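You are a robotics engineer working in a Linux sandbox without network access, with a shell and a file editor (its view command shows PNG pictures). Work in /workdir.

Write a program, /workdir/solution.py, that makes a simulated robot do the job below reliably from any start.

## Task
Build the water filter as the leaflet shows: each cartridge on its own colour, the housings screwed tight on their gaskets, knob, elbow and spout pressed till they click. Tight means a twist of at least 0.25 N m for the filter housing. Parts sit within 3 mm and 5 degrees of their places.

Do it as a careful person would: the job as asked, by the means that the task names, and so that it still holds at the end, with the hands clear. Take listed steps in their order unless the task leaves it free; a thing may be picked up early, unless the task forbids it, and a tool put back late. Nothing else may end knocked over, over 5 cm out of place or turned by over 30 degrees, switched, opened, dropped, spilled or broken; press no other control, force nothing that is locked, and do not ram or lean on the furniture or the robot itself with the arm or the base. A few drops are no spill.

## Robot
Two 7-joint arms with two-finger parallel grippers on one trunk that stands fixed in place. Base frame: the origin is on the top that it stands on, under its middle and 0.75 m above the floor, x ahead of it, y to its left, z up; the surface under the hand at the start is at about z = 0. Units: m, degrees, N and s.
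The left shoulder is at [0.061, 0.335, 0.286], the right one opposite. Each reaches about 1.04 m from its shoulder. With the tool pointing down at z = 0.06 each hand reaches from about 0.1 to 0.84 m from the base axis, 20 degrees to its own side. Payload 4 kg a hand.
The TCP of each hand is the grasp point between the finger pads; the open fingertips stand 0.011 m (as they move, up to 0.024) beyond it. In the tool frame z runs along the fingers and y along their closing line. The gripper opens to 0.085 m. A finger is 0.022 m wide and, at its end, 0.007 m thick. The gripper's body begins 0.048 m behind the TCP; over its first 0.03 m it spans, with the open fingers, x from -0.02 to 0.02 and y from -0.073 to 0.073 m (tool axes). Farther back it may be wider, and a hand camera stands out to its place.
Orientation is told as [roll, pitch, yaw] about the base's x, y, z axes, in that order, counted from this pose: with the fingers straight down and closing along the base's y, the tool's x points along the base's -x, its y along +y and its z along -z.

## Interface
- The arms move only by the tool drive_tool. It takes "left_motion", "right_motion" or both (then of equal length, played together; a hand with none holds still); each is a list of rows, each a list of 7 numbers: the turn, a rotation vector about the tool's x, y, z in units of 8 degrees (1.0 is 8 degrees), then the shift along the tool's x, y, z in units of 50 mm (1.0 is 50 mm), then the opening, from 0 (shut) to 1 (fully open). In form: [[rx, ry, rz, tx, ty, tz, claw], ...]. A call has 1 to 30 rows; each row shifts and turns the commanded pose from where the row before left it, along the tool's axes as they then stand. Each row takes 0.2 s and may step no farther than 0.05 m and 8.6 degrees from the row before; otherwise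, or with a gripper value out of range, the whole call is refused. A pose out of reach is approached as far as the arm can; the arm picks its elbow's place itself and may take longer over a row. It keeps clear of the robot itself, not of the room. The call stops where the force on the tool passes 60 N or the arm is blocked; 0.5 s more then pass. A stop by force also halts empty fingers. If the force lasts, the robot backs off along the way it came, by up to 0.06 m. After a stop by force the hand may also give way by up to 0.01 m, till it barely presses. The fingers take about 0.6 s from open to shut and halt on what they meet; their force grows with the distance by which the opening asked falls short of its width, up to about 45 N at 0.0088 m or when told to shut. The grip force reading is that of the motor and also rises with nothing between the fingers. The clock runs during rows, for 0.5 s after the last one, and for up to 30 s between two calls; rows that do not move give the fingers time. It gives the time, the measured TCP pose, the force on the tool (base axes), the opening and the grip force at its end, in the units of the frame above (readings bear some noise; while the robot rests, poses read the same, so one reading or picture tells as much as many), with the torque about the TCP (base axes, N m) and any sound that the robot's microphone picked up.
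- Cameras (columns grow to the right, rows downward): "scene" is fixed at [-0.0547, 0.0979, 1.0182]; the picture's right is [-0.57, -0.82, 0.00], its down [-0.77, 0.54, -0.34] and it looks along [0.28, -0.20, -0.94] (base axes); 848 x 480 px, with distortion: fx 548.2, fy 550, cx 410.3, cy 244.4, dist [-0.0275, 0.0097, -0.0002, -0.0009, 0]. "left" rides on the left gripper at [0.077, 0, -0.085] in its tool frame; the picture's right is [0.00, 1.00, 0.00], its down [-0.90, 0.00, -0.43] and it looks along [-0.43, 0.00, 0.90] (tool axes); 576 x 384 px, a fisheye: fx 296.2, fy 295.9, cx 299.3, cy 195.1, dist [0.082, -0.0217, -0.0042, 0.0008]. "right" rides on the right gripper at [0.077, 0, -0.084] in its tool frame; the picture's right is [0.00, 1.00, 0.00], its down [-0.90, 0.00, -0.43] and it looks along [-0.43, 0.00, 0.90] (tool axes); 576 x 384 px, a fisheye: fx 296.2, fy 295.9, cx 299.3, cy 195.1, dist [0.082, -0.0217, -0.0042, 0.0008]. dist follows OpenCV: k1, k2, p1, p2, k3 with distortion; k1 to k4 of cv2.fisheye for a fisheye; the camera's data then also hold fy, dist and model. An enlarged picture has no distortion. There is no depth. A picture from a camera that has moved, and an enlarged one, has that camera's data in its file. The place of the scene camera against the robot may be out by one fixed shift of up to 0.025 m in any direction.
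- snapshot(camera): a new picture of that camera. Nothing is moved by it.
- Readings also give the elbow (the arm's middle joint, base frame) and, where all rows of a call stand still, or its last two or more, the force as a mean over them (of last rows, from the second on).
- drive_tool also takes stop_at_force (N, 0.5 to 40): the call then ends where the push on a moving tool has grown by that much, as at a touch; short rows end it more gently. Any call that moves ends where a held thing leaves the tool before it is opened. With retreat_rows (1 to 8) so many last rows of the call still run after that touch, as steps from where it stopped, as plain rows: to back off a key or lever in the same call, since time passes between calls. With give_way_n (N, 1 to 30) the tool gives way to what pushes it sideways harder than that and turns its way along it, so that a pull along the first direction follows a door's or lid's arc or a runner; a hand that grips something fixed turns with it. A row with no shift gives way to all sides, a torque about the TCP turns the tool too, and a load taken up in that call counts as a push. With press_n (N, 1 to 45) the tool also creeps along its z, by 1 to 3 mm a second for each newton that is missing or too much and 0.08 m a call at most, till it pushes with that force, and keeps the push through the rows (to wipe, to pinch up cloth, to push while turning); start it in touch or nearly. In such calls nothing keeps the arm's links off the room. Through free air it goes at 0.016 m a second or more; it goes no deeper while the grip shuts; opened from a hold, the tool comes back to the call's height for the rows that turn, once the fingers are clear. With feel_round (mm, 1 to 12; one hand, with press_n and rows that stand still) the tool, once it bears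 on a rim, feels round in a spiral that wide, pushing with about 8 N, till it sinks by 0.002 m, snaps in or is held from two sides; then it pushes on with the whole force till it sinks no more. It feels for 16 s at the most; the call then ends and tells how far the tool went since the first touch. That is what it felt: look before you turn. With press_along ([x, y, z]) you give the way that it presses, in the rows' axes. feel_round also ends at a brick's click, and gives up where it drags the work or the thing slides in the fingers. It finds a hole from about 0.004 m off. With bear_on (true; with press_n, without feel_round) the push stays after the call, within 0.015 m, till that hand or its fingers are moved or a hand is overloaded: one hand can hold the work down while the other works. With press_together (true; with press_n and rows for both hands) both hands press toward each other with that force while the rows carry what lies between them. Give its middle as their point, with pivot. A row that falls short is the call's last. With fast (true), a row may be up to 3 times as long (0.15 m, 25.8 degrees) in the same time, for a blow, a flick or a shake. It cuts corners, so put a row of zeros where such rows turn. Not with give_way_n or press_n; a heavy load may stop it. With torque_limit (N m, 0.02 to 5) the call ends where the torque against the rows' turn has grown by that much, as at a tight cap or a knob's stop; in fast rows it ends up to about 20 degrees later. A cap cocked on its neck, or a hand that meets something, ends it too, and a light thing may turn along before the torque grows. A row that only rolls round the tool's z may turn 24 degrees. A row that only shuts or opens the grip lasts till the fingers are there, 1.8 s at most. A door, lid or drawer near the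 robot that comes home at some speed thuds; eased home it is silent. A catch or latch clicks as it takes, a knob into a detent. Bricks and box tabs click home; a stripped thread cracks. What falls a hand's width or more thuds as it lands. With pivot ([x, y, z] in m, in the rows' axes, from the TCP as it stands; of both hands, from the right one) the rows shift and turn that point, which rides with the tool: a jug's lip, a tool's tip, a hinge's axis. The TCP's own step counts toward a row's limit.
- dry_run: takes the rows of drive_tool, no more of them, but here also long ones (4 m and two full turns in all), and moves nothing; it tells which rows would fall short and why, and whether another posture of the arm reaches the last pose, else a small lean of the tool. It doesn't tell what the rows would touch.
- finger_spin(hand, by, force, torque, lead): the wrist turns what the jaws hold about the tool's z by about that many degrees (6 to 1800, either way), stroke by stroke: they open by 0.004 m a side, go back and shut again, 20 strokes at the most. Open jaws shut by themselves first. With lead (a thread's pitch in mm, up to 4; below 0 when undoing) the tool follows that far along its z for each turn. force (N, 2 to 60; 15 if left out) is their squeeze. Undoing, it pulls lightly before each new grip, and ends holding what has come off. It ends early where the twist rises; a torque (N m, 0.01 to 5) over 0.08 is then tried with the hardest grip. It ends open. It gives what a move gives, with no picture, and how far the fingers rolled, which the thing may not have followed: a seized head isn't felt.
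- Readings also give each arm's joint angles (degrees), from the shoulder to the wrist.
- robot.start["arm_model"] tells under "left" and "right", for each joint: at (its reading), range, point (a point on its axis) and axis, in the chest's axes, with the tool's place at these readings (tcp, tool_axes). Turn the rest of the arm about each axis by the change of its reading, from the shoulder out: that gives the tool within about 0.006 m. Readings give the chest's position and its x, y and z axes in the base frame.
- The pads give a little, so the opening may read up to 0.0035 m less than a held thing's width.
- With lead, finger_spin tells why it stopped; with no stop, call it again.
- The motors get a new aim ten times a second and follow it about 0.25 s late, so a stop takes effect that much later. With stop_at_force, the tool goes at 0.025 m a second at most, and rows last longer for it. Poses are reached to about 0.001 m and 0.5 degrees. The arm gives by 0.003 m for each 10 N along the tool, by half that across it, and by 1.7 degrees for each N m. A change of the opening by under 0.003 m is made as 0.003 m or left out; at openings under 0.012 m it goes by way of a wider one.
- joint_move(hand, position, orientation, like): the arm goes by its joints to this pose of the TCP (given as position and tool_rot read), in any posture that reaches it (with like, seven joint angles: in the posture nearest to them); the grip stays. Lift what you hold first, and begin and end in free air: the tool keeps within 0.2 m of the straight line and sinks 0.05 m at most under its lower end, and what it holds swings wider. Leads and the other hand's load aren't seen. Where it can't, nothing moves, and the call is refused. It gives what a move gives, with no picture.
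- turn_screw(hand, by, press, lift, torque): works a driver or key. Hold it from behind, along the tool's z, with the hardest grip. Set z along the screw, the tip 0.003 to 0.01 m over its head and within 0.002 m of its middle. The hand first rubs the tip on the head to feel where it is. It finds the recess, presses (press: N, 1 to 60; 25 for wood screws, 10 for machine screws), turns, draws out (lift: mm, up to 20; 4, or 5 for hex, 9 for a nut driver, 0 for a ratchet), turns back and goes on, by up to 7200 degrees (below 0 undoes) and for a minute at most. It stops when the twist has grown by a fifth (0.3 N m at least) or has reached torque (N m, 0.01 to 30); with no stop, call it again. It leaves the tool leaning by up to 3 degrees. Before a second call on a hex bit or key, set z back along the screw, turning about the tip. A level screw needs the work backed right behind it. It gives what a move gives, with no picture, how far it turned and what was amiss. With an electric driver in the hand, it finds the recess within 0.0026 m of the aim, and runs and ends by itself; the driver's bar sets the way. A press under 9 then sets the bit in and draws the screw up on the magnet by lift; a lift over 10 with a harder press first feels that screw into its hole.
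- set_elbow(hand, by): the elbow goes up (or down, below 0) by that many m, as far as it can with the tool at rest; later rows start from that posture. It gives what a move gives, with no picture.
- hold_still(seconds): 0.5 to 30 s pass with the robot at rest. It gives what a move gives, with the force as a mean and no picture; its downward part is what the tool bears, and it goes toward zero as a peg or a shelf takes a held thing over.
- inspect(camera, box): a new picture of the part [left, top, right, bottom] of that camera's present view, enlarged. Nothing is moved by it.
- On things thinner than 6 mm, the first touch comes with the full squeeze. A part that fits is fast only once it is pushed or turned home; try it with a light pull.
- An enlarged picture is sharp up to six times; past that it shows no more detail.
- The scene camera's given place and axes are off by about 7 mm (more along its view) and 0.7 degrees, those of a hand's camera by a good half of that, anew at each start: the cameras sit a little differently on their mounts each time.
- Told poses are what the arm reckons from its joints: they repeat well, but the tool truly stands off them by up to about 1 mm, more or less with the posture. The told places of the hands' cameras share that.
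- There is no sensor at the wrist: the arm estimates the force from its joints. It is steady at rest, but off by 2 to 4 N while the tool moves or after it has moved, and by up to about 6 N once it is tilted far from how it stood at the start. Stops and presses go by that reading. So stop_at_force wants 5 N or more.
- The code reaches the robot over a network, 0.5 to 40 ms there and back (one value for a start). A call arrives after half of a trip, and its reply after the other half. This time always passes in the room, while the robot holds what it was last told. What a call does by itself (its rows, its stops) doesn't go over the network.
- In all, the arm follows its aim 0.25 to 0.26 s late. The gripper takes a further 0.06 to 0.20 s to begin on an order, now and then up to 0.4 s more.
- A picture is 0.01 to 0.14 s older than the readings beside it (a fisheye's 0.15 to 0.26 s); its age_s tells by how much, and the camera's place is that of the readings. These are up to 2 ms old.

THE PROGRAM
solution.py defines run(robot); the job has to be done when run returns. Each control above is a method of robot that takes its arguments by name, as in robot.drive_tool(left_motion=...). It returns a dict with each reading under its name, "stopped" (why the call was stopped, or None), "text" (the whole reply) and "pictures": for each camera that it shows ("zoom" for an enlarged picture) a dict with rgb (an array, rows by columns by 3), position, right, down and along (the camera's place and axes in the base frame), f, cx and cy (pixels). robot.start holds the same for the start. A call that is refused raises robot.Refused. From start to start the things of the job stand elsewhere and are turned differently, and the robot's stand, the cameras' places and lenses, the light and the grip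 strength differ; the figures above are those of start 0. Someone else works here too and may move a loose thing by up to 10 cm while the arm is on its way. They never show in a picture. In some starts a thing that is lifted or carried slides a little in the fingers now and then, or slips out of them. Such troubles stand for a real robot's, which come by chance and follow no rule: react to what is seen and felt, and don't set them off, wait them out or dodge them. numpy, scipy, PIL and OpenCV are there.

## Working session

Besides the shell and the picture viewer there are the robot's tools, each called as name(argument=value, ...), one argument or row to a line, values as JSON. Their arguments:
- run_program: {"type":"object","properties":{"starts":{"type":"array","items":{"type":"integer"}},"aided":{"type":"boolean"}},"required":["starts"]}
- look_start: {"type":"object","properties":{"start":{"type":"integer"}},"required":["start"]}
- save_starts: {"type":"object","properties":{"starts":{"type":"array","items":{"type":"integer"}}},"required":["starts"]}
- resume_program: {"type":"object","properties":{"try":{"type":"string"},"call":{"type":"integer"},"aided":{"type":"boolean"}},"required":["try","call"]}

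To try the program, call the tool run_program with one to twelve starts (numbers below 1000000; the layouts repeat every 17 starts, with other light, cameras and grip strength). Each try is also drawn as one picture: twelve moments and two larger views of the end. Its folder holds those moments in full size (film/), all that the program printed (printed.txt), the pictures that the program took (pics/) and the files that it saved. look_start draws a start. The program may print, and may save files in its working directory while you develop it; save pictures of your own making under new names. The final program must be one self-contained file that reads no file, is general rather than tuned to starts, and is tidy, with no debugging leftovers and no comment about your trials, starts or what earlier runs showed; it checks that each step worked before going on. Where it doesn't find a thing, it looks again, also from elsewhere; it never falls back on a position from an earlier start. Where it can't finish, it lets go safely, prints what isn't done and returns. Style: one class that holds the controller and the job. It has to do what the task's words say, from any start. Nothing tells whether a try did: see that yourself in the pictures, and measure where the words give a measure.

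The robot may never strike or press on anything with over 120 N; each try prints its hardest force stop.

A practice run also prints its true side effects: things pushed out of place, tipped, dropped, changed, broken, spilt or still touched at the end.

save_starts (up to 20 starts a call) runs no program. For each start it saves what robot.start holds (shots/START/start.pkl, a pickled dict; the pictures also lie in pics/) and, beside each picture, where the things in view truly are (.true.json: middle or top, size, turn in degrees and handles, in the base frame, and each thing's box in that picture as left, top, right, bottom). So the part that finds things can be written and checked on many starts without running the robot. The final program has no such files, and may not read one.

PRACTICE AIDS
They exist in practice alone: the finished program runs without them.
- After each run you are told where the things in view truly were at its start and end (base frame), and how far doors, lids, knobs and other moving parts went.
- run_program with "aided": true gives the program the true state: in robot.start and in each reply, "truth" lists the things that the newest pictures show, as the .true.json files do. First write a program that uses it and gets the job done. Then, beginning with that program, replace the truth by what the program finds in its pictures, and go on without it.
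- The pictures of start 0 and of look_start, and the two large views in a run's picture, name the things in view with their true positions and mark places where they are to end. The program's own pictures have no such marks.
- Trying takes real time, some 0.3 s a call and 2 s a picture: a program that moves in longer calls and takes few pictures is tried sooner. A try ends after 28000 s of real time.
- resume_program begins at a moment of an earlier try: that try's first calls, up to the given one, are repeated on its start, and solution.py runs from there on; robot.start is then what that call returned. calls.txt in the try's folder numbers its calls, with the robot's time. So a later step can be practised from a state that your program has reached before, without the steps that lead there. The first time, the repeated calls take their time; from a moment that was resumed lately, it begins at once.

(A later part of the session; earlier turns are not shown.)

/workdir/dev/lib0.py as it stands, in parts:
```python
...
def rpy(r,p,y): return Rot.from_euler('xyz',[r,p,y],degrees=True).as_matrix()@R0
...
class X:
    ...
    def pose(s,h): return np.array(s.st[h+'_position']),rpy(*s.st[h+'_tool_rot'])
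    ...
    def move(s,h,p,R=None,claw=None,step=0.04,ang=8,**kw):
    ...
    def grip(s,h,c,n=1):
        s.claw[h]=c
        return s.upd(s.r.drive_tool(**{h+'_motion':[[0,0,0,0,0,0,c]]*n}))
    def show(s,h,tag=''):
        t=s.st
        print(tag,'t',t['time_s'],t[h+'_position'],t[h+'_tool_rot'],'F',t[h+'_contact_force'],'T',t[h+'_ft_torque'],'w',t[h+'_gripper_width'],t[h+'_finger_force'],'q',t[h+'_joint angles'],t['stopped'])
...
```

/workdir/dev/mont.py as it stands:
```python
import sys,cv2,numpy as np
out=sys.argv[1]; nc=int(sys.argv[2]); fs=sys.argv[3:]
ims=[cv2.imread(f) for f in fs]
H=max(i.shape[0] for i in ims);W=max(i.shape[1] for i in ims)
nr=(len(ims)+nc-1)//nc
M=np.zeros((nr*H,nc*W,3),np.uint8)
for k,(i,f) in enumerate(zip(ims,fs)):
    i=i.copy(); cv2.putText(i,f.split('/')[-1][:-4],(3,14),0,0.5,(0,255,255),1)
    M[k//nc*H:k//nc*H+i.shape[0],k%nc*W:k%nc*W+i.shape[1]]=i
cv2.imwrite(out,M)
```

View /workdir/pics/a.png

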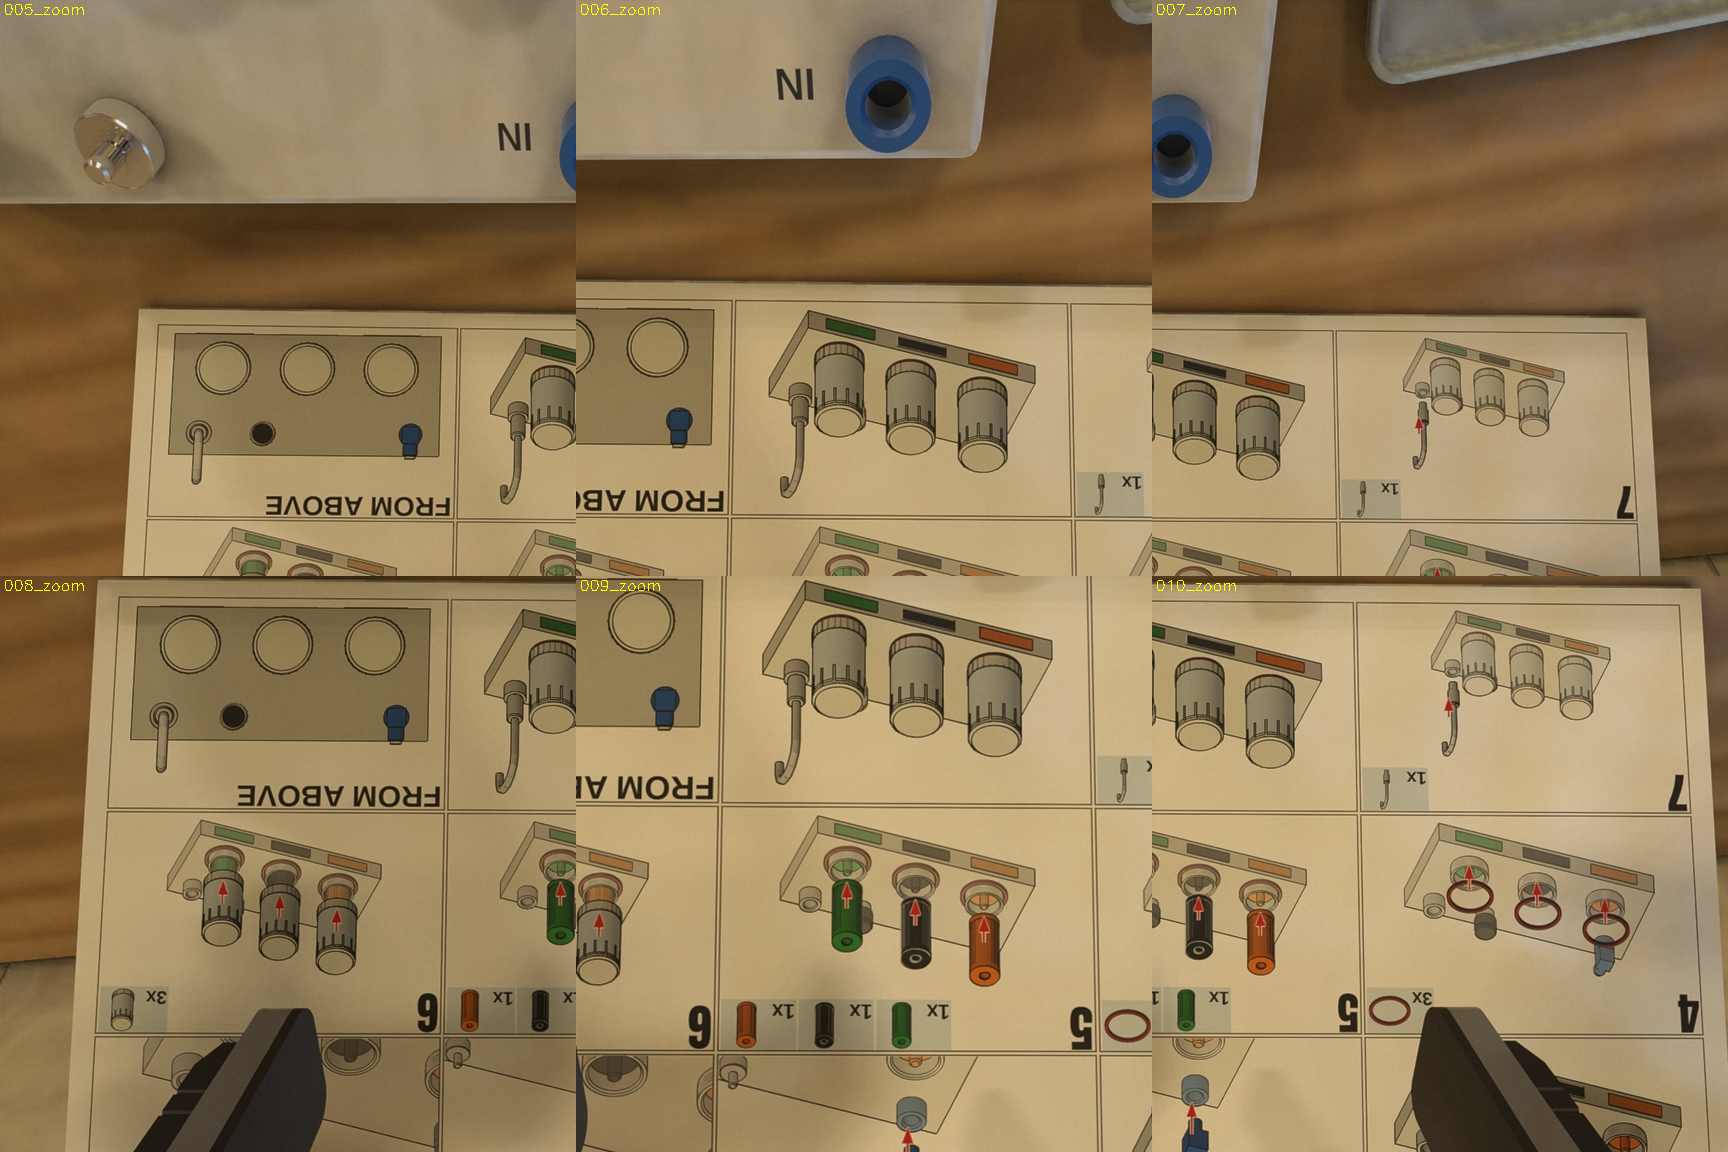

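View /workdir/pics/b.png

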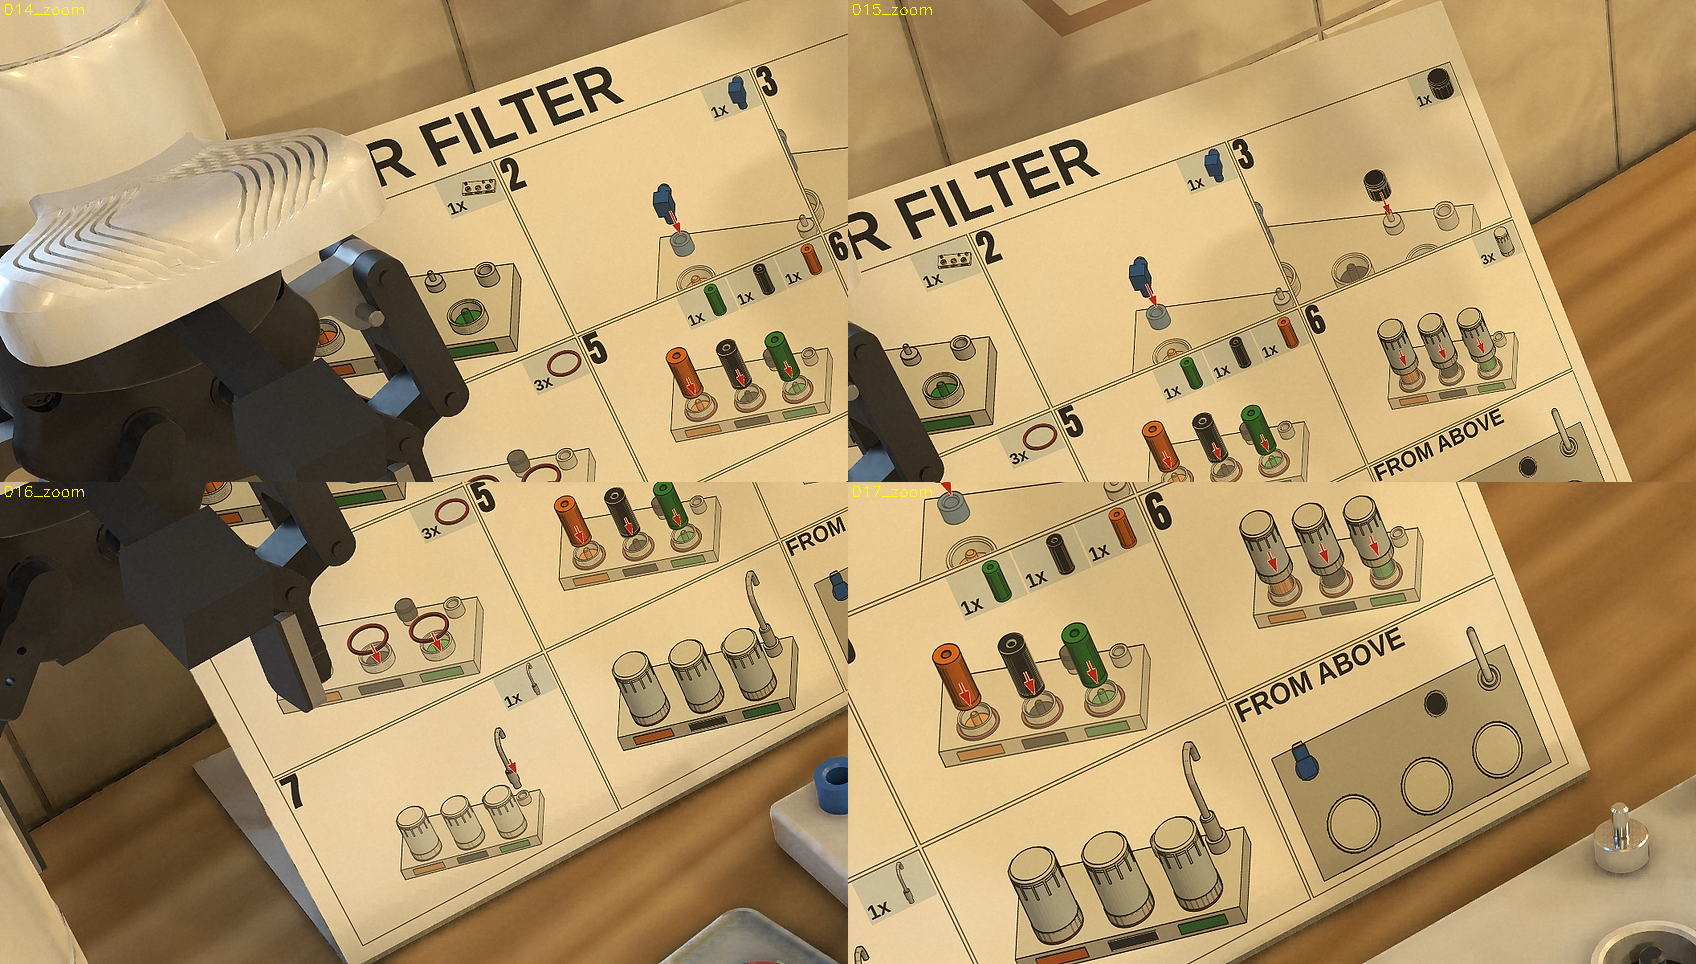

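View /workdir/pics/c.png

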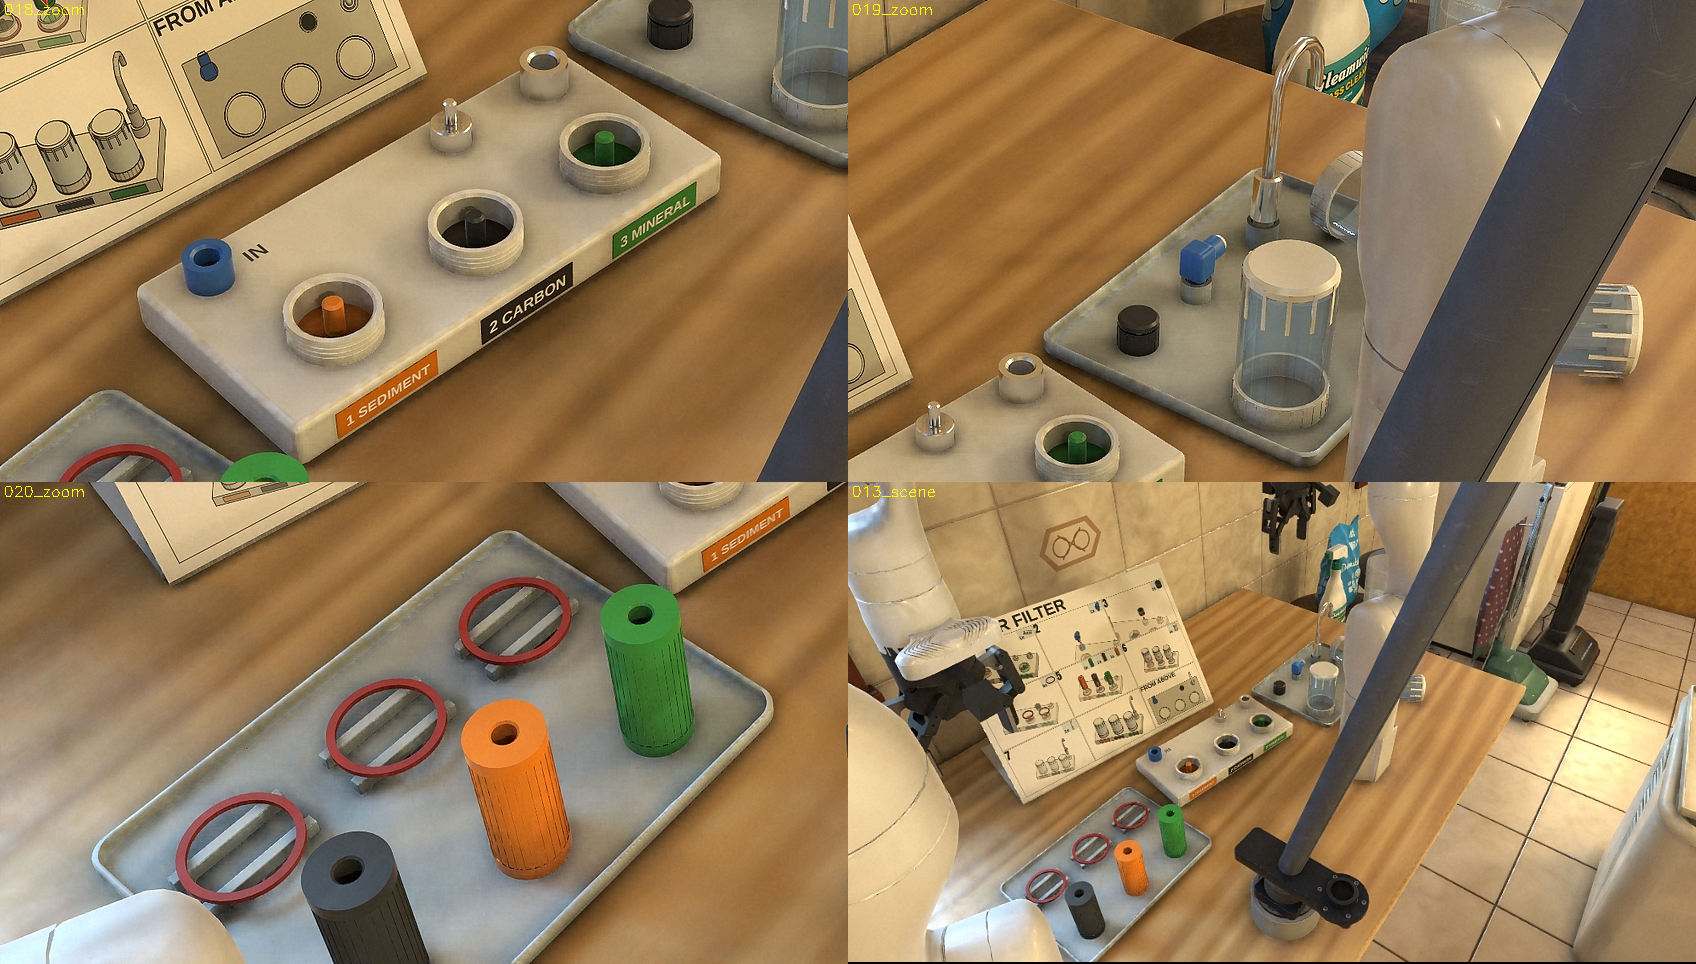

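```bash
cd /workdir; cat >> dev/lib0.py <<'E'
    def px(s,h,P):
        p,R=s.pose(h)
        cam=p+R@np.array([0.077,0,-0.085]); A=R@np.array([[0,1,0],[-0.9028,0,-0.43],[-0.43,0,0.9028]]).T
        c=(np.array(P)-cam)@A
        r=np.hypot(c[0],c[1]); th=np.arctan2(r,c[2]); k=s.r.start['pictures'][h]; d=k['dist']
        td=th*(1+d[0]*th**2+d[1]*th**4+d[2]*th**6+d[3]*th**8)
        return np.array([k['cx']+k['f']*td*c[0]/max(r,1e-9),k['cy']+k['fy']*td*c[1]/max(r,1e-9)]),np.linalg.norm(c)
    def zoom(s,h,P,rad):
        u,d=s.px(h,P); w=max(48,rad/d*296)
        box=[max(0,u[0]-w),max(0,u[1]-w),min(576,u[0]+w),min(384,u[1]+w)]
        o=s.r.inspect(camera=h,box=[int(round(b)) for b in box]); return o
    def view(s,h,P,d,yaw,elev,off=12):
        # camera at distance d from P, line of sight elev deg below horizon, heading yaw
        R=rpy(0,-(90-elev)+25.5-off,yaw)
        e=np.radians(elev);a=np.radians(yaw)
        cam=np.array(P)-d*np.array([np.cos(e)*np.cos(a),np.cos(e)*np.sin(a),-np.sin(e)])
        o=s.move(h,cam-R@np.array([0.077,0,-0.085]),R); s.grip(h,s.claw[h]); s.show(h)
E
cat > dev/e2.py <<'E'
def run(robot):
    x=X(robot)
    x.move('left',[0.3,0.25,0.3],rpy(0,0,0))
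    B=np.array([0.29,-0.193,0.04]); a=np.radians(-99); ex=np.array([np.cos(a),np.sin(a),0]); ey=np.array([-np.sin(a),np.cos(a),0])
    x.move('right',[0.35,-0.25,0.3],rpy(0,0,0))
    for yaw in (0,45,90,135,170):
        x.view('right',B,0.33,yaw,77); x.zoom('right',B,0.16)
    for yaw in (170,85):
      for p in (B-0.118*ex+0.043*ey,B+0.045*ex+0.043*ey,B+0.115*ex+0.043*ey,B-0.022*ey):
        x.view('right',p,0.2,yaw,62 if yaw==85 else 77); x.zoom('right',p,0.035)
    x.move('right',[0.35,-0.3,0.3],rpy(0,0,90))
    x.move('right',[0.33,-0.5,0.3],rpy(0,0,170))
    for p,r in (([0.305,-0.415,0.015],0.03),([0.305,-0.489,0.023],0.035),([0.305,-0.586,0.073],0.085),([0.203,-0.419,0.054],0.065),([0.226,-0.595,0.032],0.07)):
        x.view('right',p,0.27,175,42); x.zoom('right',p,r)
    x.move('right',[0.33,-0.5,0.3],rpy(0,0,170))
    for p,r in (([0.305,-0.415,0.015],0.03),([0.305,-0.489,0.023],0.035),([0.305,-0.586,0.073],0.085),([0.226,-0.595,0.032],0.07)):
        x.view('right',p,0.27,175,80); x.zoom('right',p,r)
    for p,r in (([0.297,0.021,0.014],0.035),([0.197,0.021,0.06],0.055)):
        x.view('left',p,0.22,0,80); x.zoom('left',p,r)
    for p,r in (([0.297,0.021,0.014],0.035),([0.197,0.021,0.05],0.055)):
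        x.view('left',p,0.25,100,50); x.zoom('left',p,r)
E
cat dev/lib0.py dev/e2.py > solution.py
```

```text
(no output)
```

run_program(
  starts=[2],
  aided=true,
)

```text
start 2: the program ran to its end; ended at 80 s after 83 calls; force stops 0; side effects: none; picture: runs/004_start2/film.png
truly, at the start (base frame, m): water filter base middle [0.29, -0.193, 0.028], turned -99.0 degrees; housing gasket middle [0.297, 0.021, 0.014], turned 0.0 degrees; sediment cartridge middle [0.197, 0.105, 0.047], turned 0.0 degrees; housing gasket middle [0.297, 0.105, 0.014], turned 0.0 degrees; carbon cartridge middle [0.197, 0.189, 0.047], turned 0.0 degrees; housing gasket middle [0.297, 0.189, 0.014], turned 0.0 degrees; mineral cartridge middle [0.197, 0.021, 0.047], turned 0.0 degrees; filter housing middle [0.203, -0.419, 0.054], turned 180.0 degrees; filter housing middle [0.094, -0.554, 0.028], turned -148.0 degrees; filter housing middle [0.226, -0.595, 0.032], turned -142.0 degrees; swivel spout middle [0.305, -0.586, 0.073], turned -180.0 degrees; inlet elbow middle [0.305, -0.489, 0.023], turned 180.0 degrees; tap knob middle [0.305, -0.415, 0.015], turned 180.0 degrees; water filter leaflet middle [0.527, -0.114, 0.133], turned -100.0 degrees; spray bottle trigger middle [0.45, -0.849, 0.097], turned to -0.0 degrees (shut 0.0, open 20.0); filter cartridge tray middle [0.255, 0.105, 0.006], turned 0.0 degrees
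truly, at the end (base frame, m): water filter base middle [0.29, -0.193, 0.028], turned -99.0 degrees; housing gasket middle [0.297, 0.021, 0.014], turned 0.0 degrees; sediment cartridge middle [0.197, 0.105, 0.047], turned 0.0 degrees; housing gasket middle [0.297, 0.105, 0.014], turned 0.0 degrees; carbon cartridge middle [0.197, 0.189, 0.047], turned 0.0 degrees; housing gasket middle [0.297, 0.189, 0.014], turned 0.0 degrees; mineral cartridge middle [0.197, 0.021, 0.047], turned 0.0 degrees; filter housing middle [0.203, -0.419, 0.054], turned 180.0 degrees; filter housing middle [0.094, -0.554, 0.028], turned -148.0 degrees; filter housing middle [0.226, -0.595, 0.032], turned -142.0 degrees; swivel spout middle [0.305, -0.586, 0.073], turned -180.0 degrees; inlet elbow middle [0.305, -0.489, 0.023], turned 180.0 degrees; tap knob middle [0.305, -0.415, 0.015], turned 180.0 degrees; filter housing tray middle [0.255, -0.505, 0.011], turned 180.0 degrees; filter cartridge tray middle [0.255, 0.105, 0.006], turned 0.0 degrees; water filter leaflet middle [0.527, -0.114, 0.133], turned -100.0 degrees
truly, parts that move: spray bottle trigger turns from 0 (shut) to 20 (open) degrees: -0 at the start, -0 to -0 on the way, -0 at the end
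T [0.29, 0.31, -0.05] w 0.0852 0.1 q [123.7, -17.1, 114.2, 134.9, 2.4, 34.4, -105.2] None
 t 36.5 [0.3147, -0.3117, 0.1548] [-0.1, -14.5, 85.3] F [0.4, -1.8, 2.4] T [0.22, 0.35, 0.07] w 0.0852 0.1 q [104.8, -17.9, 109.7, 135.3, 3.8, 38.7, -91.9] None
 t 38.6 [0.2685, -0.1872, 0.1525] [0.2, -14.4, 84.7] F [-0.3, -2.2, 0.4] T [0.26, 0.06, -0.04] w 0.0852 0.0 q [124.7, -9.0, 104.0, 141.7, -8.7, 30.3, -108.1] None
 t 47.0 [0.3946, -0.4235, 0.1695] [0.3, -34.3, 174.4] F [-0.6, -1.3, -1.7] T [0.4, 0.18, -0.36] w 0.0852 0.1 q [129.9, -63.3, 103.3, 88.6, 41.4, 106.2, -38.9] None
 t 50.2 [0.3936, -0.4963, 0.176] [-0.1, -34.7, 175.1] F [-0.8, -1.3, -1.5] T [0.46, 0.3, -0.31] w 0.0852 0.0 q [125.6, -59.7, 110.9, 83.5, 42.3, 107.4, -24.2] None
 t 53.7 [0.3941, -0.594, 0.2282] [-0.1, -34.6, 175.1] F [0.3, -0.9, -1.8] T [0.26, 0.34, -0.37] w 0.0852 0.2 q [124.7, -52.8, 124.9, 69.0, 41.1, 112.5, -1.2] None
 t 56.0 [0.2913, -0.4269, 0.2077] [-0.1, -34.6, 175.1] F [-0.2, 0.1, -0.5] T [0.26, 0.04, -0.1] w 0.0852 0.0 q [122.3, -38.8, 118.6, 106.1, 25.6, 91.6, -21.3] None
 t 58.5 [0.3148, -0.6028, 0.1867] [0.3, -34.3, 174.9] F [-0.2, -1.1, -0.9] T [0.33, 0.13, -0.28] w 0.0852 0.1 q [113.4, -49.2, 124.0, 88.3, 41.7, 100.5, -3.1] None
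 t 62.3 [0.2794, -0.4119, 0.192] [0.0, 3.5, 174.8] F [0.0, -2.0, 0.2] T [0.4, 0.06, -0.18] w 0.0852 0.0 q [54.7, -13.4, 66.9, 135.2, 16.1, 47.7, -3.9] None
 t 64.2 [0.2806, -0.4873, 0.1986] [-0.2, 3.4, 174.8] F [-0.7, -1.7, 0.8] T [0.28, 0.18, -0.04] w 0.0852 0.0 q [60.0, -17.2, 85.4, 129.2, 20.6, 50.8, 7.6] None
 t 66.2 [0.2803, -0.5841, 0.2497] [-0.2, 3.4, 174.8] F [0.5, -1.4, -0.7] T [0.15, 0.38, 0.0] w 0.0852 0.0 q [60.1, -24.3, 91.8, 113.0, 25.0, 65.1, 17.0] None
 t 68.1 [0.202, -0.5922, 0.2084] [0.3, 3.6, 175.4] F [0.6, -1.1, -0.1] T [0.37, 0.22, -0.13] w 0.0852 0.0 q [43.5, -27.7, 86.7, 123.6, 30.4, 58.6, 22.6] None
 t 71.0 [0.3312, 0.0211, 0.1411] [0.0, 3.5, -0.1] F [0.2, -0.1, -2.8] T [-0.23, -0.17, -0.12] w 0.0852 0.1 q [34.4, 28.3, -17.4, 104.7, 7.1, 50.6, 125.5] None
 t 73.0 [0.2301, 0.0213, 0.1878] [0.0, 3.5, -0.1] F [-1.0, -0.5, -1.4] T [0.05, -0.28, -0.2] w 0.0852 0.1 q [40.9, 17.4, -22.0, 111.7, 4.2, 53.8, 115.5] None
 t 77.6 [0.3062, -0.0317, 0.1634] [0.2, -26.4, 100.0] F [-0.7, 0.0, -2.2] T [-0.16, -0.1, -0.07] w 0.0852 0.1 q [65.3, 43.5, 7.5, 75.2, 3.9, 86.3, 20.2] None
 t 80.3 [0.2063, -0.0326, 0.1994] [-0.3, -26.5, 100.2] F [-1.0, -0.7, -2.1] T [-0.13, -0.19, -0.06] w 0.0852 0.1 q [75.1, 36.3, 6.7, 81.9, 1.2, 88.0, 10.8] None
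```

```bash
cd /workdir; P=runs/004_start2/pics; ls $P/*zoom.png | xargs -n1 basename | tr '\n' ' '; head -13 runs/004_start2/printed.txt | cut -c1-220; sed -i 's/^H=max/import os\nsc=float(os.environ.get("SC",1))\nims=[cv2.resize(i,None,fx=sc,fy=sc,interpolation=cv2.INTER_AREA) for i in ims]\nH=max/' dev/mont.py; Z=($P/*zoom.png); SC=0.62 python3 dev/mont.py pics/a.png 4 ${Z[0]} ${Z[2]} ${Z[4]} ${Z[8]} ${Z[@]:9:4}  ${Z[@]:5:3};  SC=0.62 python3 dev/mont.py pics/b.png 4 ${Z[@]:13:13}
```

```text
006_zoom.png 009_zoom.png 013_zoom.png 016_zoom.png 020_zoom.png 023_zoom.png 027_zoom.png 030_zoom.png 033_zoom.png 037_zoom.png 040_zoom.png 043_zoom.png 047_zoom.png 053_zoom.png 057_zoom.png 060_zoom.png 064_zoom.png 067_zoom.png 072_zoom.png 075_zoom.png 078_zoom.png 082_zoom.png 085_zoom.png 089_zoom.png 092_zoom.png 096_zoom.png  t 9.7 [0.2921, -0.1933, 0.2756] [0.2, 0.6, -0.1] F [0.3, -0.7, 1.0] T [0.28, 0.23, -0.09] w 0.0852 0.1 q [99.4, 44.6, 123.0, 116.6, -35.9, 91.9, -148.1] None
 t 12.2 [0.2924, -0.1915, 0.2759] [0.2, 0.6, 45.0] F [-0.5, -1.0, -0.3] T [0.14, -0.03, -0.08] w 0.0852 0.1 q [109.6, 32.5, 117.0, 116.4, -28.5, 81.4, -118.6] None
 t 14.7 [0.2899, -0.1908, 0.2756] [-0.2, 0.8, 90.3] F [2.7, -1.1, -0.9] T [0.15, 0.72, -0.06] w 0.0852 0.1 q [122.4, 21.3, 115.8, 116.9, -19.1, 73.4, -89.1] None
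 t 17.3 [0.2882, -0.192, 0.2761] [-0.1, 0.4, 135.0] F [-0.4, 0.5, 0.1] T [0.12, 0.05, -0.24] w 0.0852 0.0 q [138.2, 12.4, 122.4, 117.3, -10.9, 69.4, -56.4] None
 t 19.6 [0.2881, -0.192, 0.2763] [-0.1, 0.4, 169.9] F [-1.8, -0.7, 1.9] T [0.25, -0.02, -0.08] w 0.0852 0.1 q [147.5, 9.6, 128.7, 117.4, -7.9, 68.4, -25.6] None
 t 22.5 [0.3202, -0.0775, 0.1489] [-0.1, 0.4, 169.9] F [-0.8, -2.1, -0.9] T [0.24, -0.14, -0.09] w 0.0852 0.0 q [175.4, -34.0, 113.6, 117.5, 39.6, 54.4, -93.3] None
 t 25.0 [0.2946, -0.2388, 0.1495] [0.0, 0.7, 170.2] F [1.6, -0.7, 2.2] T [0.24, 0.33, -0.17] w 0.0852 0.0 q [133.1, -26.3, 94.7, 135.7, 37.2, 47.9, -74.5] None
 t 26.8 [0.2836, -0.308, 0.1495] [0.0, 0.7, 170.2] F [-0.4, -1.2, 0.7] T [0.4, 0.07, -0.17] w 0.0852 0.0 q [111.8, -29.6, 84.4, 139.8, 40.2, 50.4, -66.0] None
 t 28.9 [0.2382, -0.1839, 0.149] [-0.1, 0.5, 169.6] F [-0.6, -2.1, -1.6] T [0.42, 0.07, -0.25] w 0.0852 0.1 q [146.1, -18.7, 95.1, 138.8, 28.5, 42.8, -82.7] None
 t 32.4 [0.3506, -0.081, 0.1531] [0.5, -14.4, 85.2] F [-1.0, -0.6, 1.4] T [0.06, -0.05, -0.01] w 0.0852 0.1 q [169.4, -23.4, 130.7, 122.2, 11.4, 33.4, -138.7] None
 t 34.8 [0.3256, -0.2419, 0.1529] [-0.1, -14.6, 84.8] F [0.4, -0.7, 1.1] T [0.29, 0.31, -0.05] w 0.0852 0.1 q [123.7, -17.1, 114.2, 134.9, 2.4, 34.4, -105.2] None
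 t 36.5 [0.3147, -0.3117, 0.1548] [-0.1, -14.5, 85.3] F [0.4, -1.8, 2.4] T [0.22, 0.35, 0.07] w 0.0852 0.1 q [104.8, -17.9, 109.7, 135.3, 3.8, 38.7, -91.9] None
 t 38.6 [0.2685, -0.1872, 0.1525] [0.2, -14.4, 84.7] F [-0.3, -2.2, 0.4] T [0.26, 0.06, -0.04] w 0.0852 0.0 q [124.7, -9.0, 104.0, 141.7, -8.7, 30.3, -108.1] None
```

View /workdir/pics/a.png

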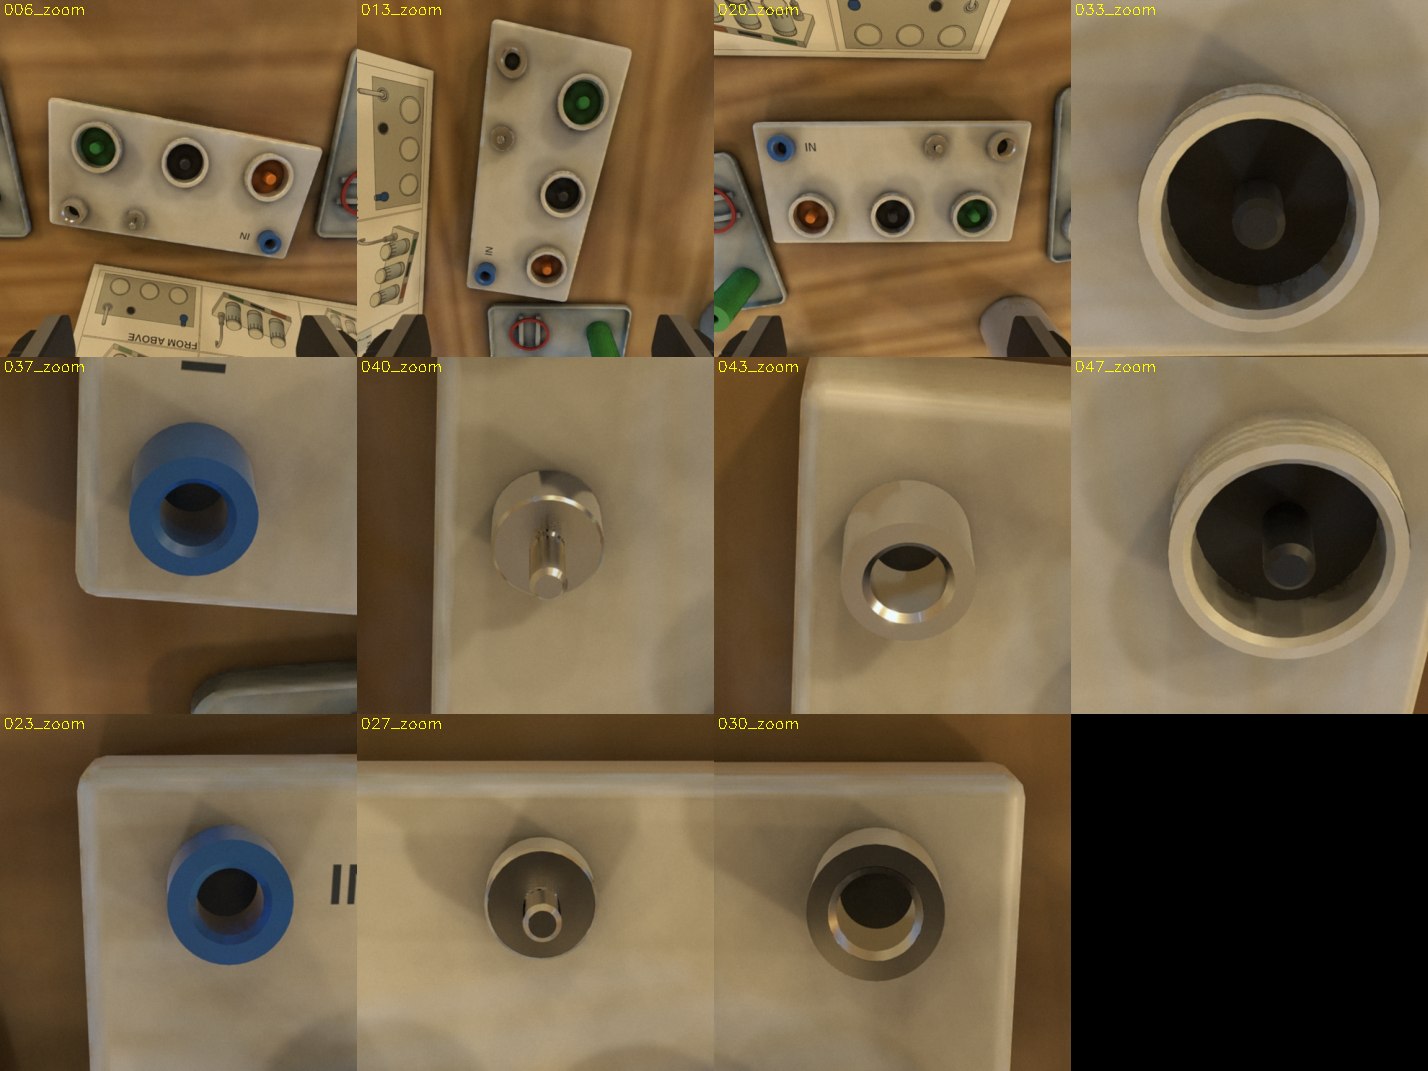

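View /workdir/pics/b.png

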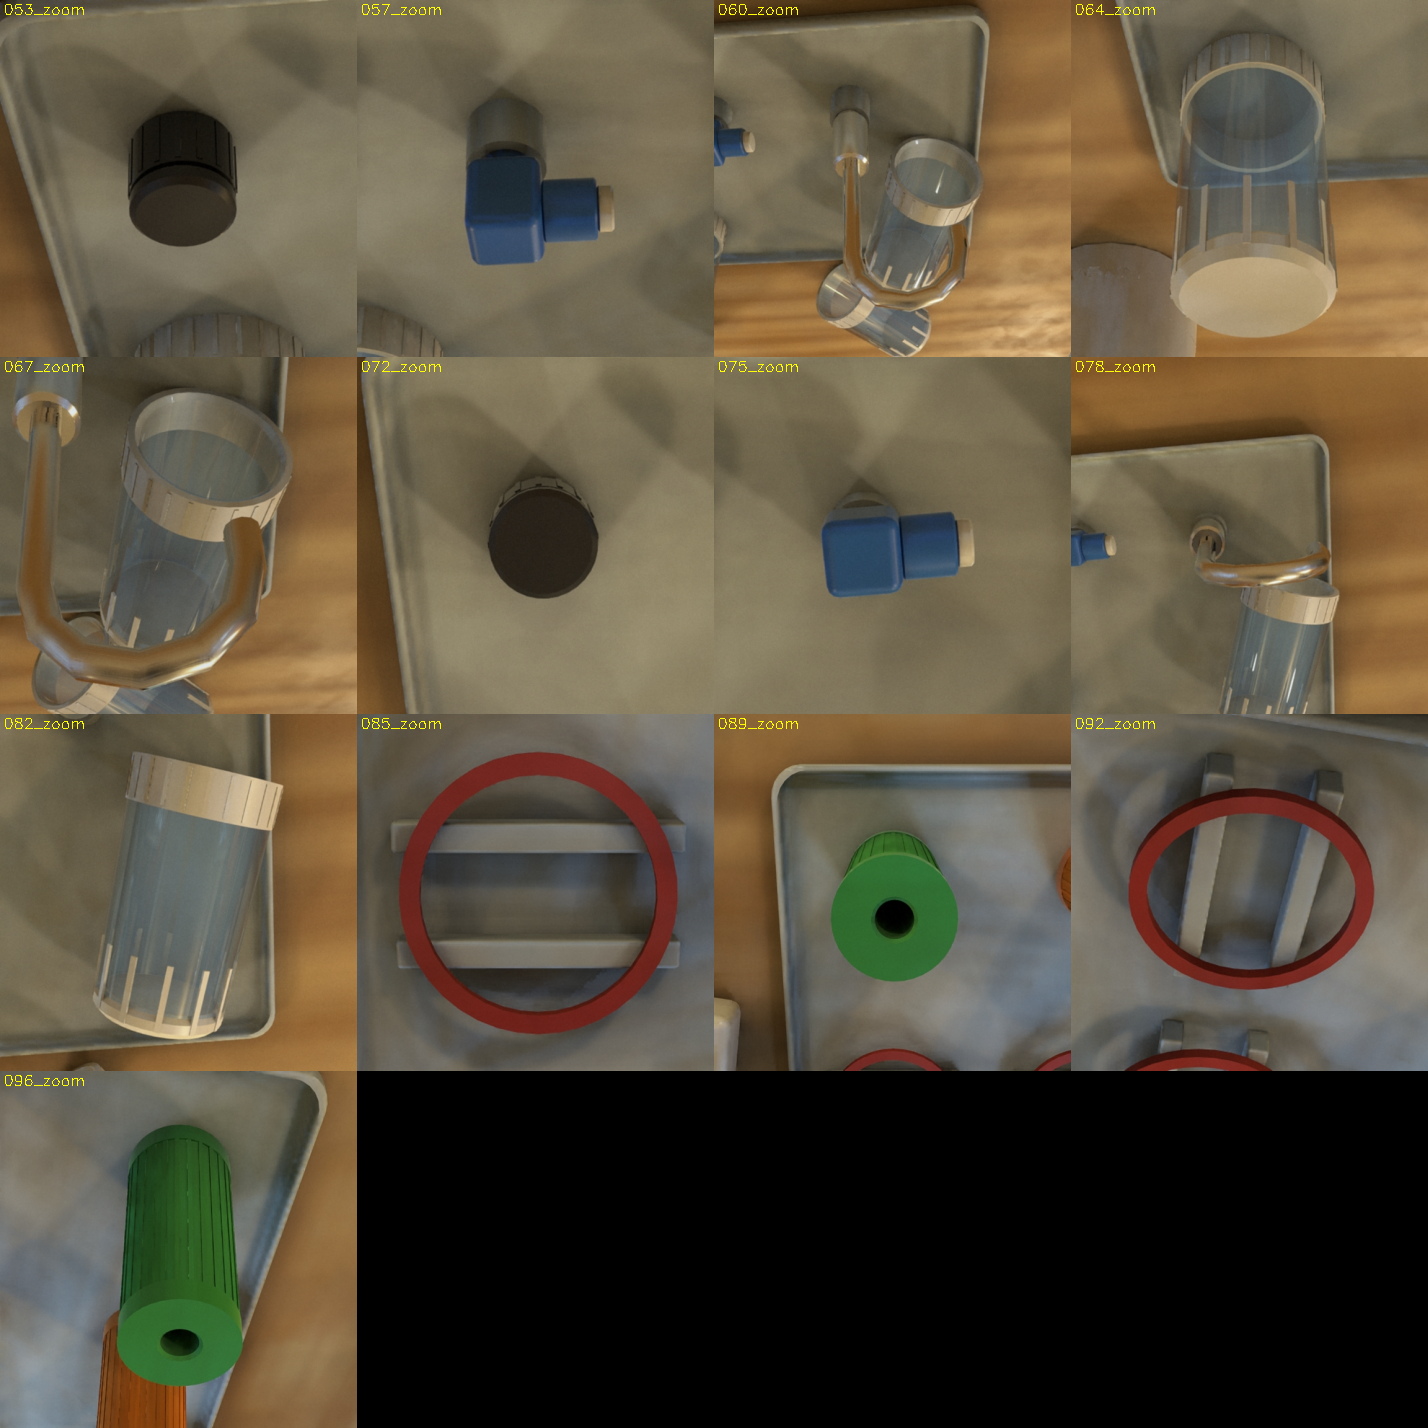

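```bash
cd /workdir; cat > dev/vis.py <<'E'
import numpy as np, cv2, json
from scipy.spatial.transform import Rotation as Rot
from scipy.optimize import least_squares
from scipy import ndimage as ndi
class V:
    def __init__(s,f):
        j=json.load(open(f[:-4]+'.json')); s.name=f
        s.rgb=cv2.imread(f)[:,:,::-1].copy()
        s.p=np.array(j['position']); A=np.array([j['right'],j['down'],j['along']]).T
        s.A=Rot.from_matrix(A).as_matrix(); s.f=j['f']; s.c=np.array([j['cx'],j['cy']]); s.j=j
        s.im=cv2.GaussianBlur(np.sqrt(s.rgb.astype(np.float32)/255),(0,0),0.8)
    def cam(s,m): return s.p+s.A@m[:3], s.A@Rot.from_rotvec(m[3:]).as_matrix()
    def proj(s,P,m):
        p,A=s.cam(m); c=(P-p)@A
        return s.c+s.f*c[...,:2]/c[...,2:]
    def plane(s,u,z,m):
        p,A=s.cam(m); u=np.array(u,float); d=np.append((u-s.c)/s.f,1)@A.T
        return p+d*(z-p[2])/d[2]
def samp(im,u): return cv2.remap(im,u[...,0].astype(np.float32),u[...,1].astype(np.float32),cv2.INTER_LINEAR,borderMode=cv2.BORDER_REPLICATE)
def circle(c,r,n=48):
    a=np.arange(n)*2*np.pi/n
    return np.array(c)+r*np.c_[np.cos(a),np.sin(a),0*a], np.c_[-np.sin(a),np.cos(a),0*a]
def line(a,b,n=20):
    a,b=np.array(a),np.array(b); t=np.linspace(0,1,n)[:,None]
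    return a+(b-a)*t, np.tile((b-a)/np.linalg.norm(b-a),(n,1))
def match(v,P,T,m,rng):
    u=v.proj(P,m); t=v.proj(P+1e-4*T,m)-u; t/=np.linalg.norm(t,axis=1,keepdims=True); n=np.c_[t[:,1],-t[:,0]]
    s=np.arange(-rng-1,rng+1.01,0.5)
    pr=sum(samp(v.im,u[:,None]+s[None,:,None]*n[:,None]+k*t[:,None]) for k in(-1.5,0,1.5))/3
    g=np.linalg.norm(pr[:,2:]-pr[:,:-2],axis=2); s=s[1:-1]
    gw=g*np.exp(-0.5*(s/rng)**2)
    pk=(g[:,1:-1]>=g[:,2:])&(g[:,1:-1]>=g[:,:-2])
    k=np.argmax(gw[:,1:-1]*pk,1)+1; i=np.arange(len(u))
    a,b,c=g[i,k-1],g[i,k],g[i,k+1]
    off=s[k]+0.5*np.clip(0.5*(a-c)/np.minimum(a-2*b+c,-1e-9),-1,1)
    ok=pk[i,k-1]&(b>0.012)&(u>3).all(1)&(u<np.array(v.rgb.shape[1::-1])-3).all(1)
    return u+off[:,None]*n,n,ok*np.minimum(1,b/0.04)
def fit(views,model,x0,rngs,prior=None,fs=0.5):
    x=np.array(x0,float)
    for rng in rngs:
        M=[]
        for v in views:
            P,T,m=model(x,v); M.append(match(v,P,T,m,rng))
        def res(y):
            r=[]
            for v,(q,n,w) in zip(views,M):
                P,T,m=model(y,v); r.append(w*((v.proj(P,m)-q)*n).sum(1))
            if prior: r.append(prior(y))
            return np.concatenate(r)
        x=least_squares(res,x,loss='cauchy',f_scale=max(fs,rng/6),x_scale=1e-3,max_nfev=8).x
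    r=res(x); print('med res',np.median(np.abs(r[r!=0])))
    return x
def draw(v,P,m,col=(0,255,255),im=None):
    im=v.rgb[:,:,::-1].copy() if im is None else im
    for u in v.proj(P,m):
        if abs(u).max()<2000: cv2.circle(im,(int(u[0]*16),int(u[1]*16)),16,col,-1,cv2.LINE_AA,4)
    return im
def rz(a): return Rot.from_euler('z',a).as_matrix()
E
cat > dev/g1.py <<'E'
import sys; sys.path.insert(0,'dev')
from vis import *
D='runs/004_start2/pics/'
vs=[V(D+'%03d_zoom.png'%k) for k in (6,9,13,16,20,23,27,30,33,37,40,43,47)]
m=np.zeros(6); B=np.array([0.29,-0.193,0]); R=rz(np.radians(-99))
def tri(obs):
    A=np.zeros((3,3));b=np.zeros(3)
    for v,u in obs:
        p=v.p; d=v.plane(u,0,m)-p; d/=np.linalg.norm(d); Q=np.eye(3)-np.outer(d,d); A+=Q;b+=Q@p
    return (np.linalg.solve(A,b)-B)@R
def U(x,y): return np.array([x%357,y%357])/0.62
g={int(v.name[-12:-9]):v for v in vs}
print('blue',tri([(g[6],U(269,243)),(g[13],U(485,274)),(g[20],U(781,148)),(g[23],U(230,901)),(g[37],U(194,517))]))
print('spout',tri([(g[6],U(73,213)),(g[13],U(512,62)),(g[20],U(1003,147)),(g[30],U(875,912)),(g[43],U(907,581))]))
print('stem',tri([(g[27],U(542,923)),(g[40],U(549,583))]))
print('neck',tri([(g[6],U(184,164)),(g[13],U(563,196)),(g[20],U(892,217)),(g[33],U(1258,213)),(g[47],U(1289,550))]))
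print('green',tri([(g[6],U(96,150)),(g[13],U(583,102)),(g[20],U(974,217))]))
print('orange',tri([(g[6],U(270,179)),(g[13],U(548,269)),(g[20],U(809,217))]))
print('peg',tri([(g[33],U(1258,222)),(g[47],U(1288,566))]))
for k,a,b,z in((23,(167,901),(293,901),.046),(23,(197,899),(264,899),.046),(30,(807,912),(945,912),.046),(30,(828,912),(923,912),.046),(33,(1139,213),(1379,213),.046),(33,(1148,213),(1370,213),.046),(33,(1161,213),(1355,213),.046),(27,(523,923),(561,923),.056),(27,(488,905),(595,905),.042),(33,(1232,222),(1285,222),.048)):
    print(k,np.linalg.norm(g[k].plane(U(*a),z,m)-g[k].plane(U(*b),z,m)))
E
python3 dev/g1.py
```

```text
blue [-0.1098452   0.04297276  0.04336325]
spout [0.10999465 0.04046597 0.04417799]
stem [0.04477607 0.04079689 0.05565936]
neck [-0.00092525 -0.02909009  0.04126071]
green [ 0.08867778 -0.02973558  0.04290898]
orange [-0.09329893 -0.02846679  0.03802105]
peg [ 0.00017685 -0.02850343  0.04956834]
23 0.024582754898186985
23 0.013060217338056356
30 0.026862031239094076
30 0.018492004091117866
33 0.047300387575420044
33 0.04375285727022363
33 0.038234759361541186
27 0.007040875005220863
27 0.021217956851584226
33 0.01037550676661992
```

```bash
cd /workdir; cat > dev/g2.py <<'E'
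import sys; sys.path.insert(0,'dev')
from vis import *
D='runs/004_start2/pics/'
vs=[V(D+'%03d_zoom.png'%k) for k in (6,9,13,16,20,23,27,30,33,37,40,43,47)]
for i,v in enumerate(vs): v.i=i
G=dict(nx=.09,ny=-.028,nz=.042,nro=.0225,nri=.0195,px=.11,py=.042,pz=.044,bro=.0125,bri=.0066,sro=.0135,sri=.0093,sx=.045,sz=.056,sr=.0035,cz=.040,cr=.0105,gz=.050,gr=.005,L=.14,W=.065,H=.027)
K=list(G)
def curves(g):
    C=[]
    for i in(-1,0,1):
        C+=[circle([i*g['nx'],g['ny'],g['nz']-.001],g['nri'])]
    C+=[circle([-g['px'],g['py'],g['pz']],g['bro'])]
    C+=[circle([g['px'],g['py'],g['pz']],g['sro']),circle([g['px'],g['py'],g['pz']],g['sri'])]
    C+=[circle([g['sx'],g['py'],g['sz']-.001],g['sr'],24),circle([g['sx'],g['py'],g['cz']],g['cr'])]
    C+=[circle([i*g['nx'],g['ny'],g['gz']],g['gr'],16) for i in (-1,0,1)]
    L,W,H=g['L'],g['W'],g['H']
    C+=[line([-L+.01,W,H],[L-.01,W,H]),line([-L+.01,-W,H],[L-.01,-W,H]),line([L,-W+.01,H],[L,W-.01,H]),line([-L,-W+.01,H],[-L,W-.01,H])]
    return np.vstack([c[0] for c in C]),np.vstack([c[1] for c in C])
cache={}
def model(x,v):
    key=x[9:9+len(K)].tobytes()
    if key not in cache: cache.clear(); cache[key]=curves(dict(zip(K,x[9:])))
    P,T=cache[key]; R=rz(x[2]); e=x[9+len(K)+3*v.i:][:3]
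    return P@R.T+[x[0],x[1],0]+e,T@R.T,x[3:9]
x0=np.r_[.29,-.193,np.radians(-99),np.zeros(6),[G[k] for k in K],np.zeros(3*len(vs))]
x=fit(vs[:5],model,x0,[10,6,3],lambda y:(y-x0)[9:]*1e5)
print(x[:9].round(4))
x=fit(vs,model,x,[8,5,3],lambda y:np.r_[(y-x0)[9:9+len(K)]*1e4,y[9+len(K):]*3e3])
x=fit(vs,model,x,[4,3,2],lambda y:np.r_[(y-x0)[9:9+len(K)]*3e2,y[9+len(K):]*3e3])
print(x[:9].round(4),np.degrees(x[2]));print({k:round(a*1e3,2) for k,a in zip(K,x[9:].tolist())});print((x[9+len(K):].reshape(-1,3)*1e3).round(1).tolist())
np.save('dev/x2.npy',x)
ims=[draw(v,model(x,v)[0],x[3:9]) for v in [vs[i] for i in (0,8,12,9,10,11)]]
cv2.imwrite('pics/a.png',cv2.resize(np.vstack([np.hstack(ims[:3]),np.hstack(ims[3:])]),None,fx=.8,fy=.8,interpolation=cv2.INTER_AREA))
E
time python3 dev/g2.py
```

```text
med res 0.3577915535972633
[ 0.3015 -0.2307 -1.6381 -0.0205  0.004   0.0127  0.002   0.0482 -0.0927]
med res 0.19168591697372972
med res 0.18122463415601833
[ 0.301  -0.23   -1.6401 -0.0202  0.0052  0.0073  0.      0.0501 -0.0906] -93.96838820404723
{'nx': 88.4, 'ny': -28.22, 'nz': 44.76, 'nro': 22.5, 'nri': 18.65, 'px': 110.39, 'py': 42.06, 'pz': 44.73, 'bro': 11.9, 'bri': 6.6, 'sro': 13.95, 'sri': 7.76, 'sx': 44.27, 'sz': 55.18, 'sr': 3.52, 'cz': 40.23, 'cr': 10.47, 'gz': 47.49, 'gr': 5.18, 'L': 140.96, 'W': 65.51, 'H': 24.73}
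[[-5.7, 28.6, 0.0], [0.1, 34.8, -0.2], [-1.1, 43.2, -0.2], [-7.5, 48.9, 0.1], [-13.9, 48.6, 0.3], [-0.0, -0.0, 0.0], [-0.0, 0.0, 0.0], [-0.0, 0.0, 0.0], [0.1, -3.4, -0.0], [-0.0, -0.0, 0.0], [-0.0, 0.0, -0.0], [0.0, -0.0, -0.0], [-0.1, 0.0, 0.0]]
real	0m5.013s
user	0m8.762s
sys	0m0.203s
```

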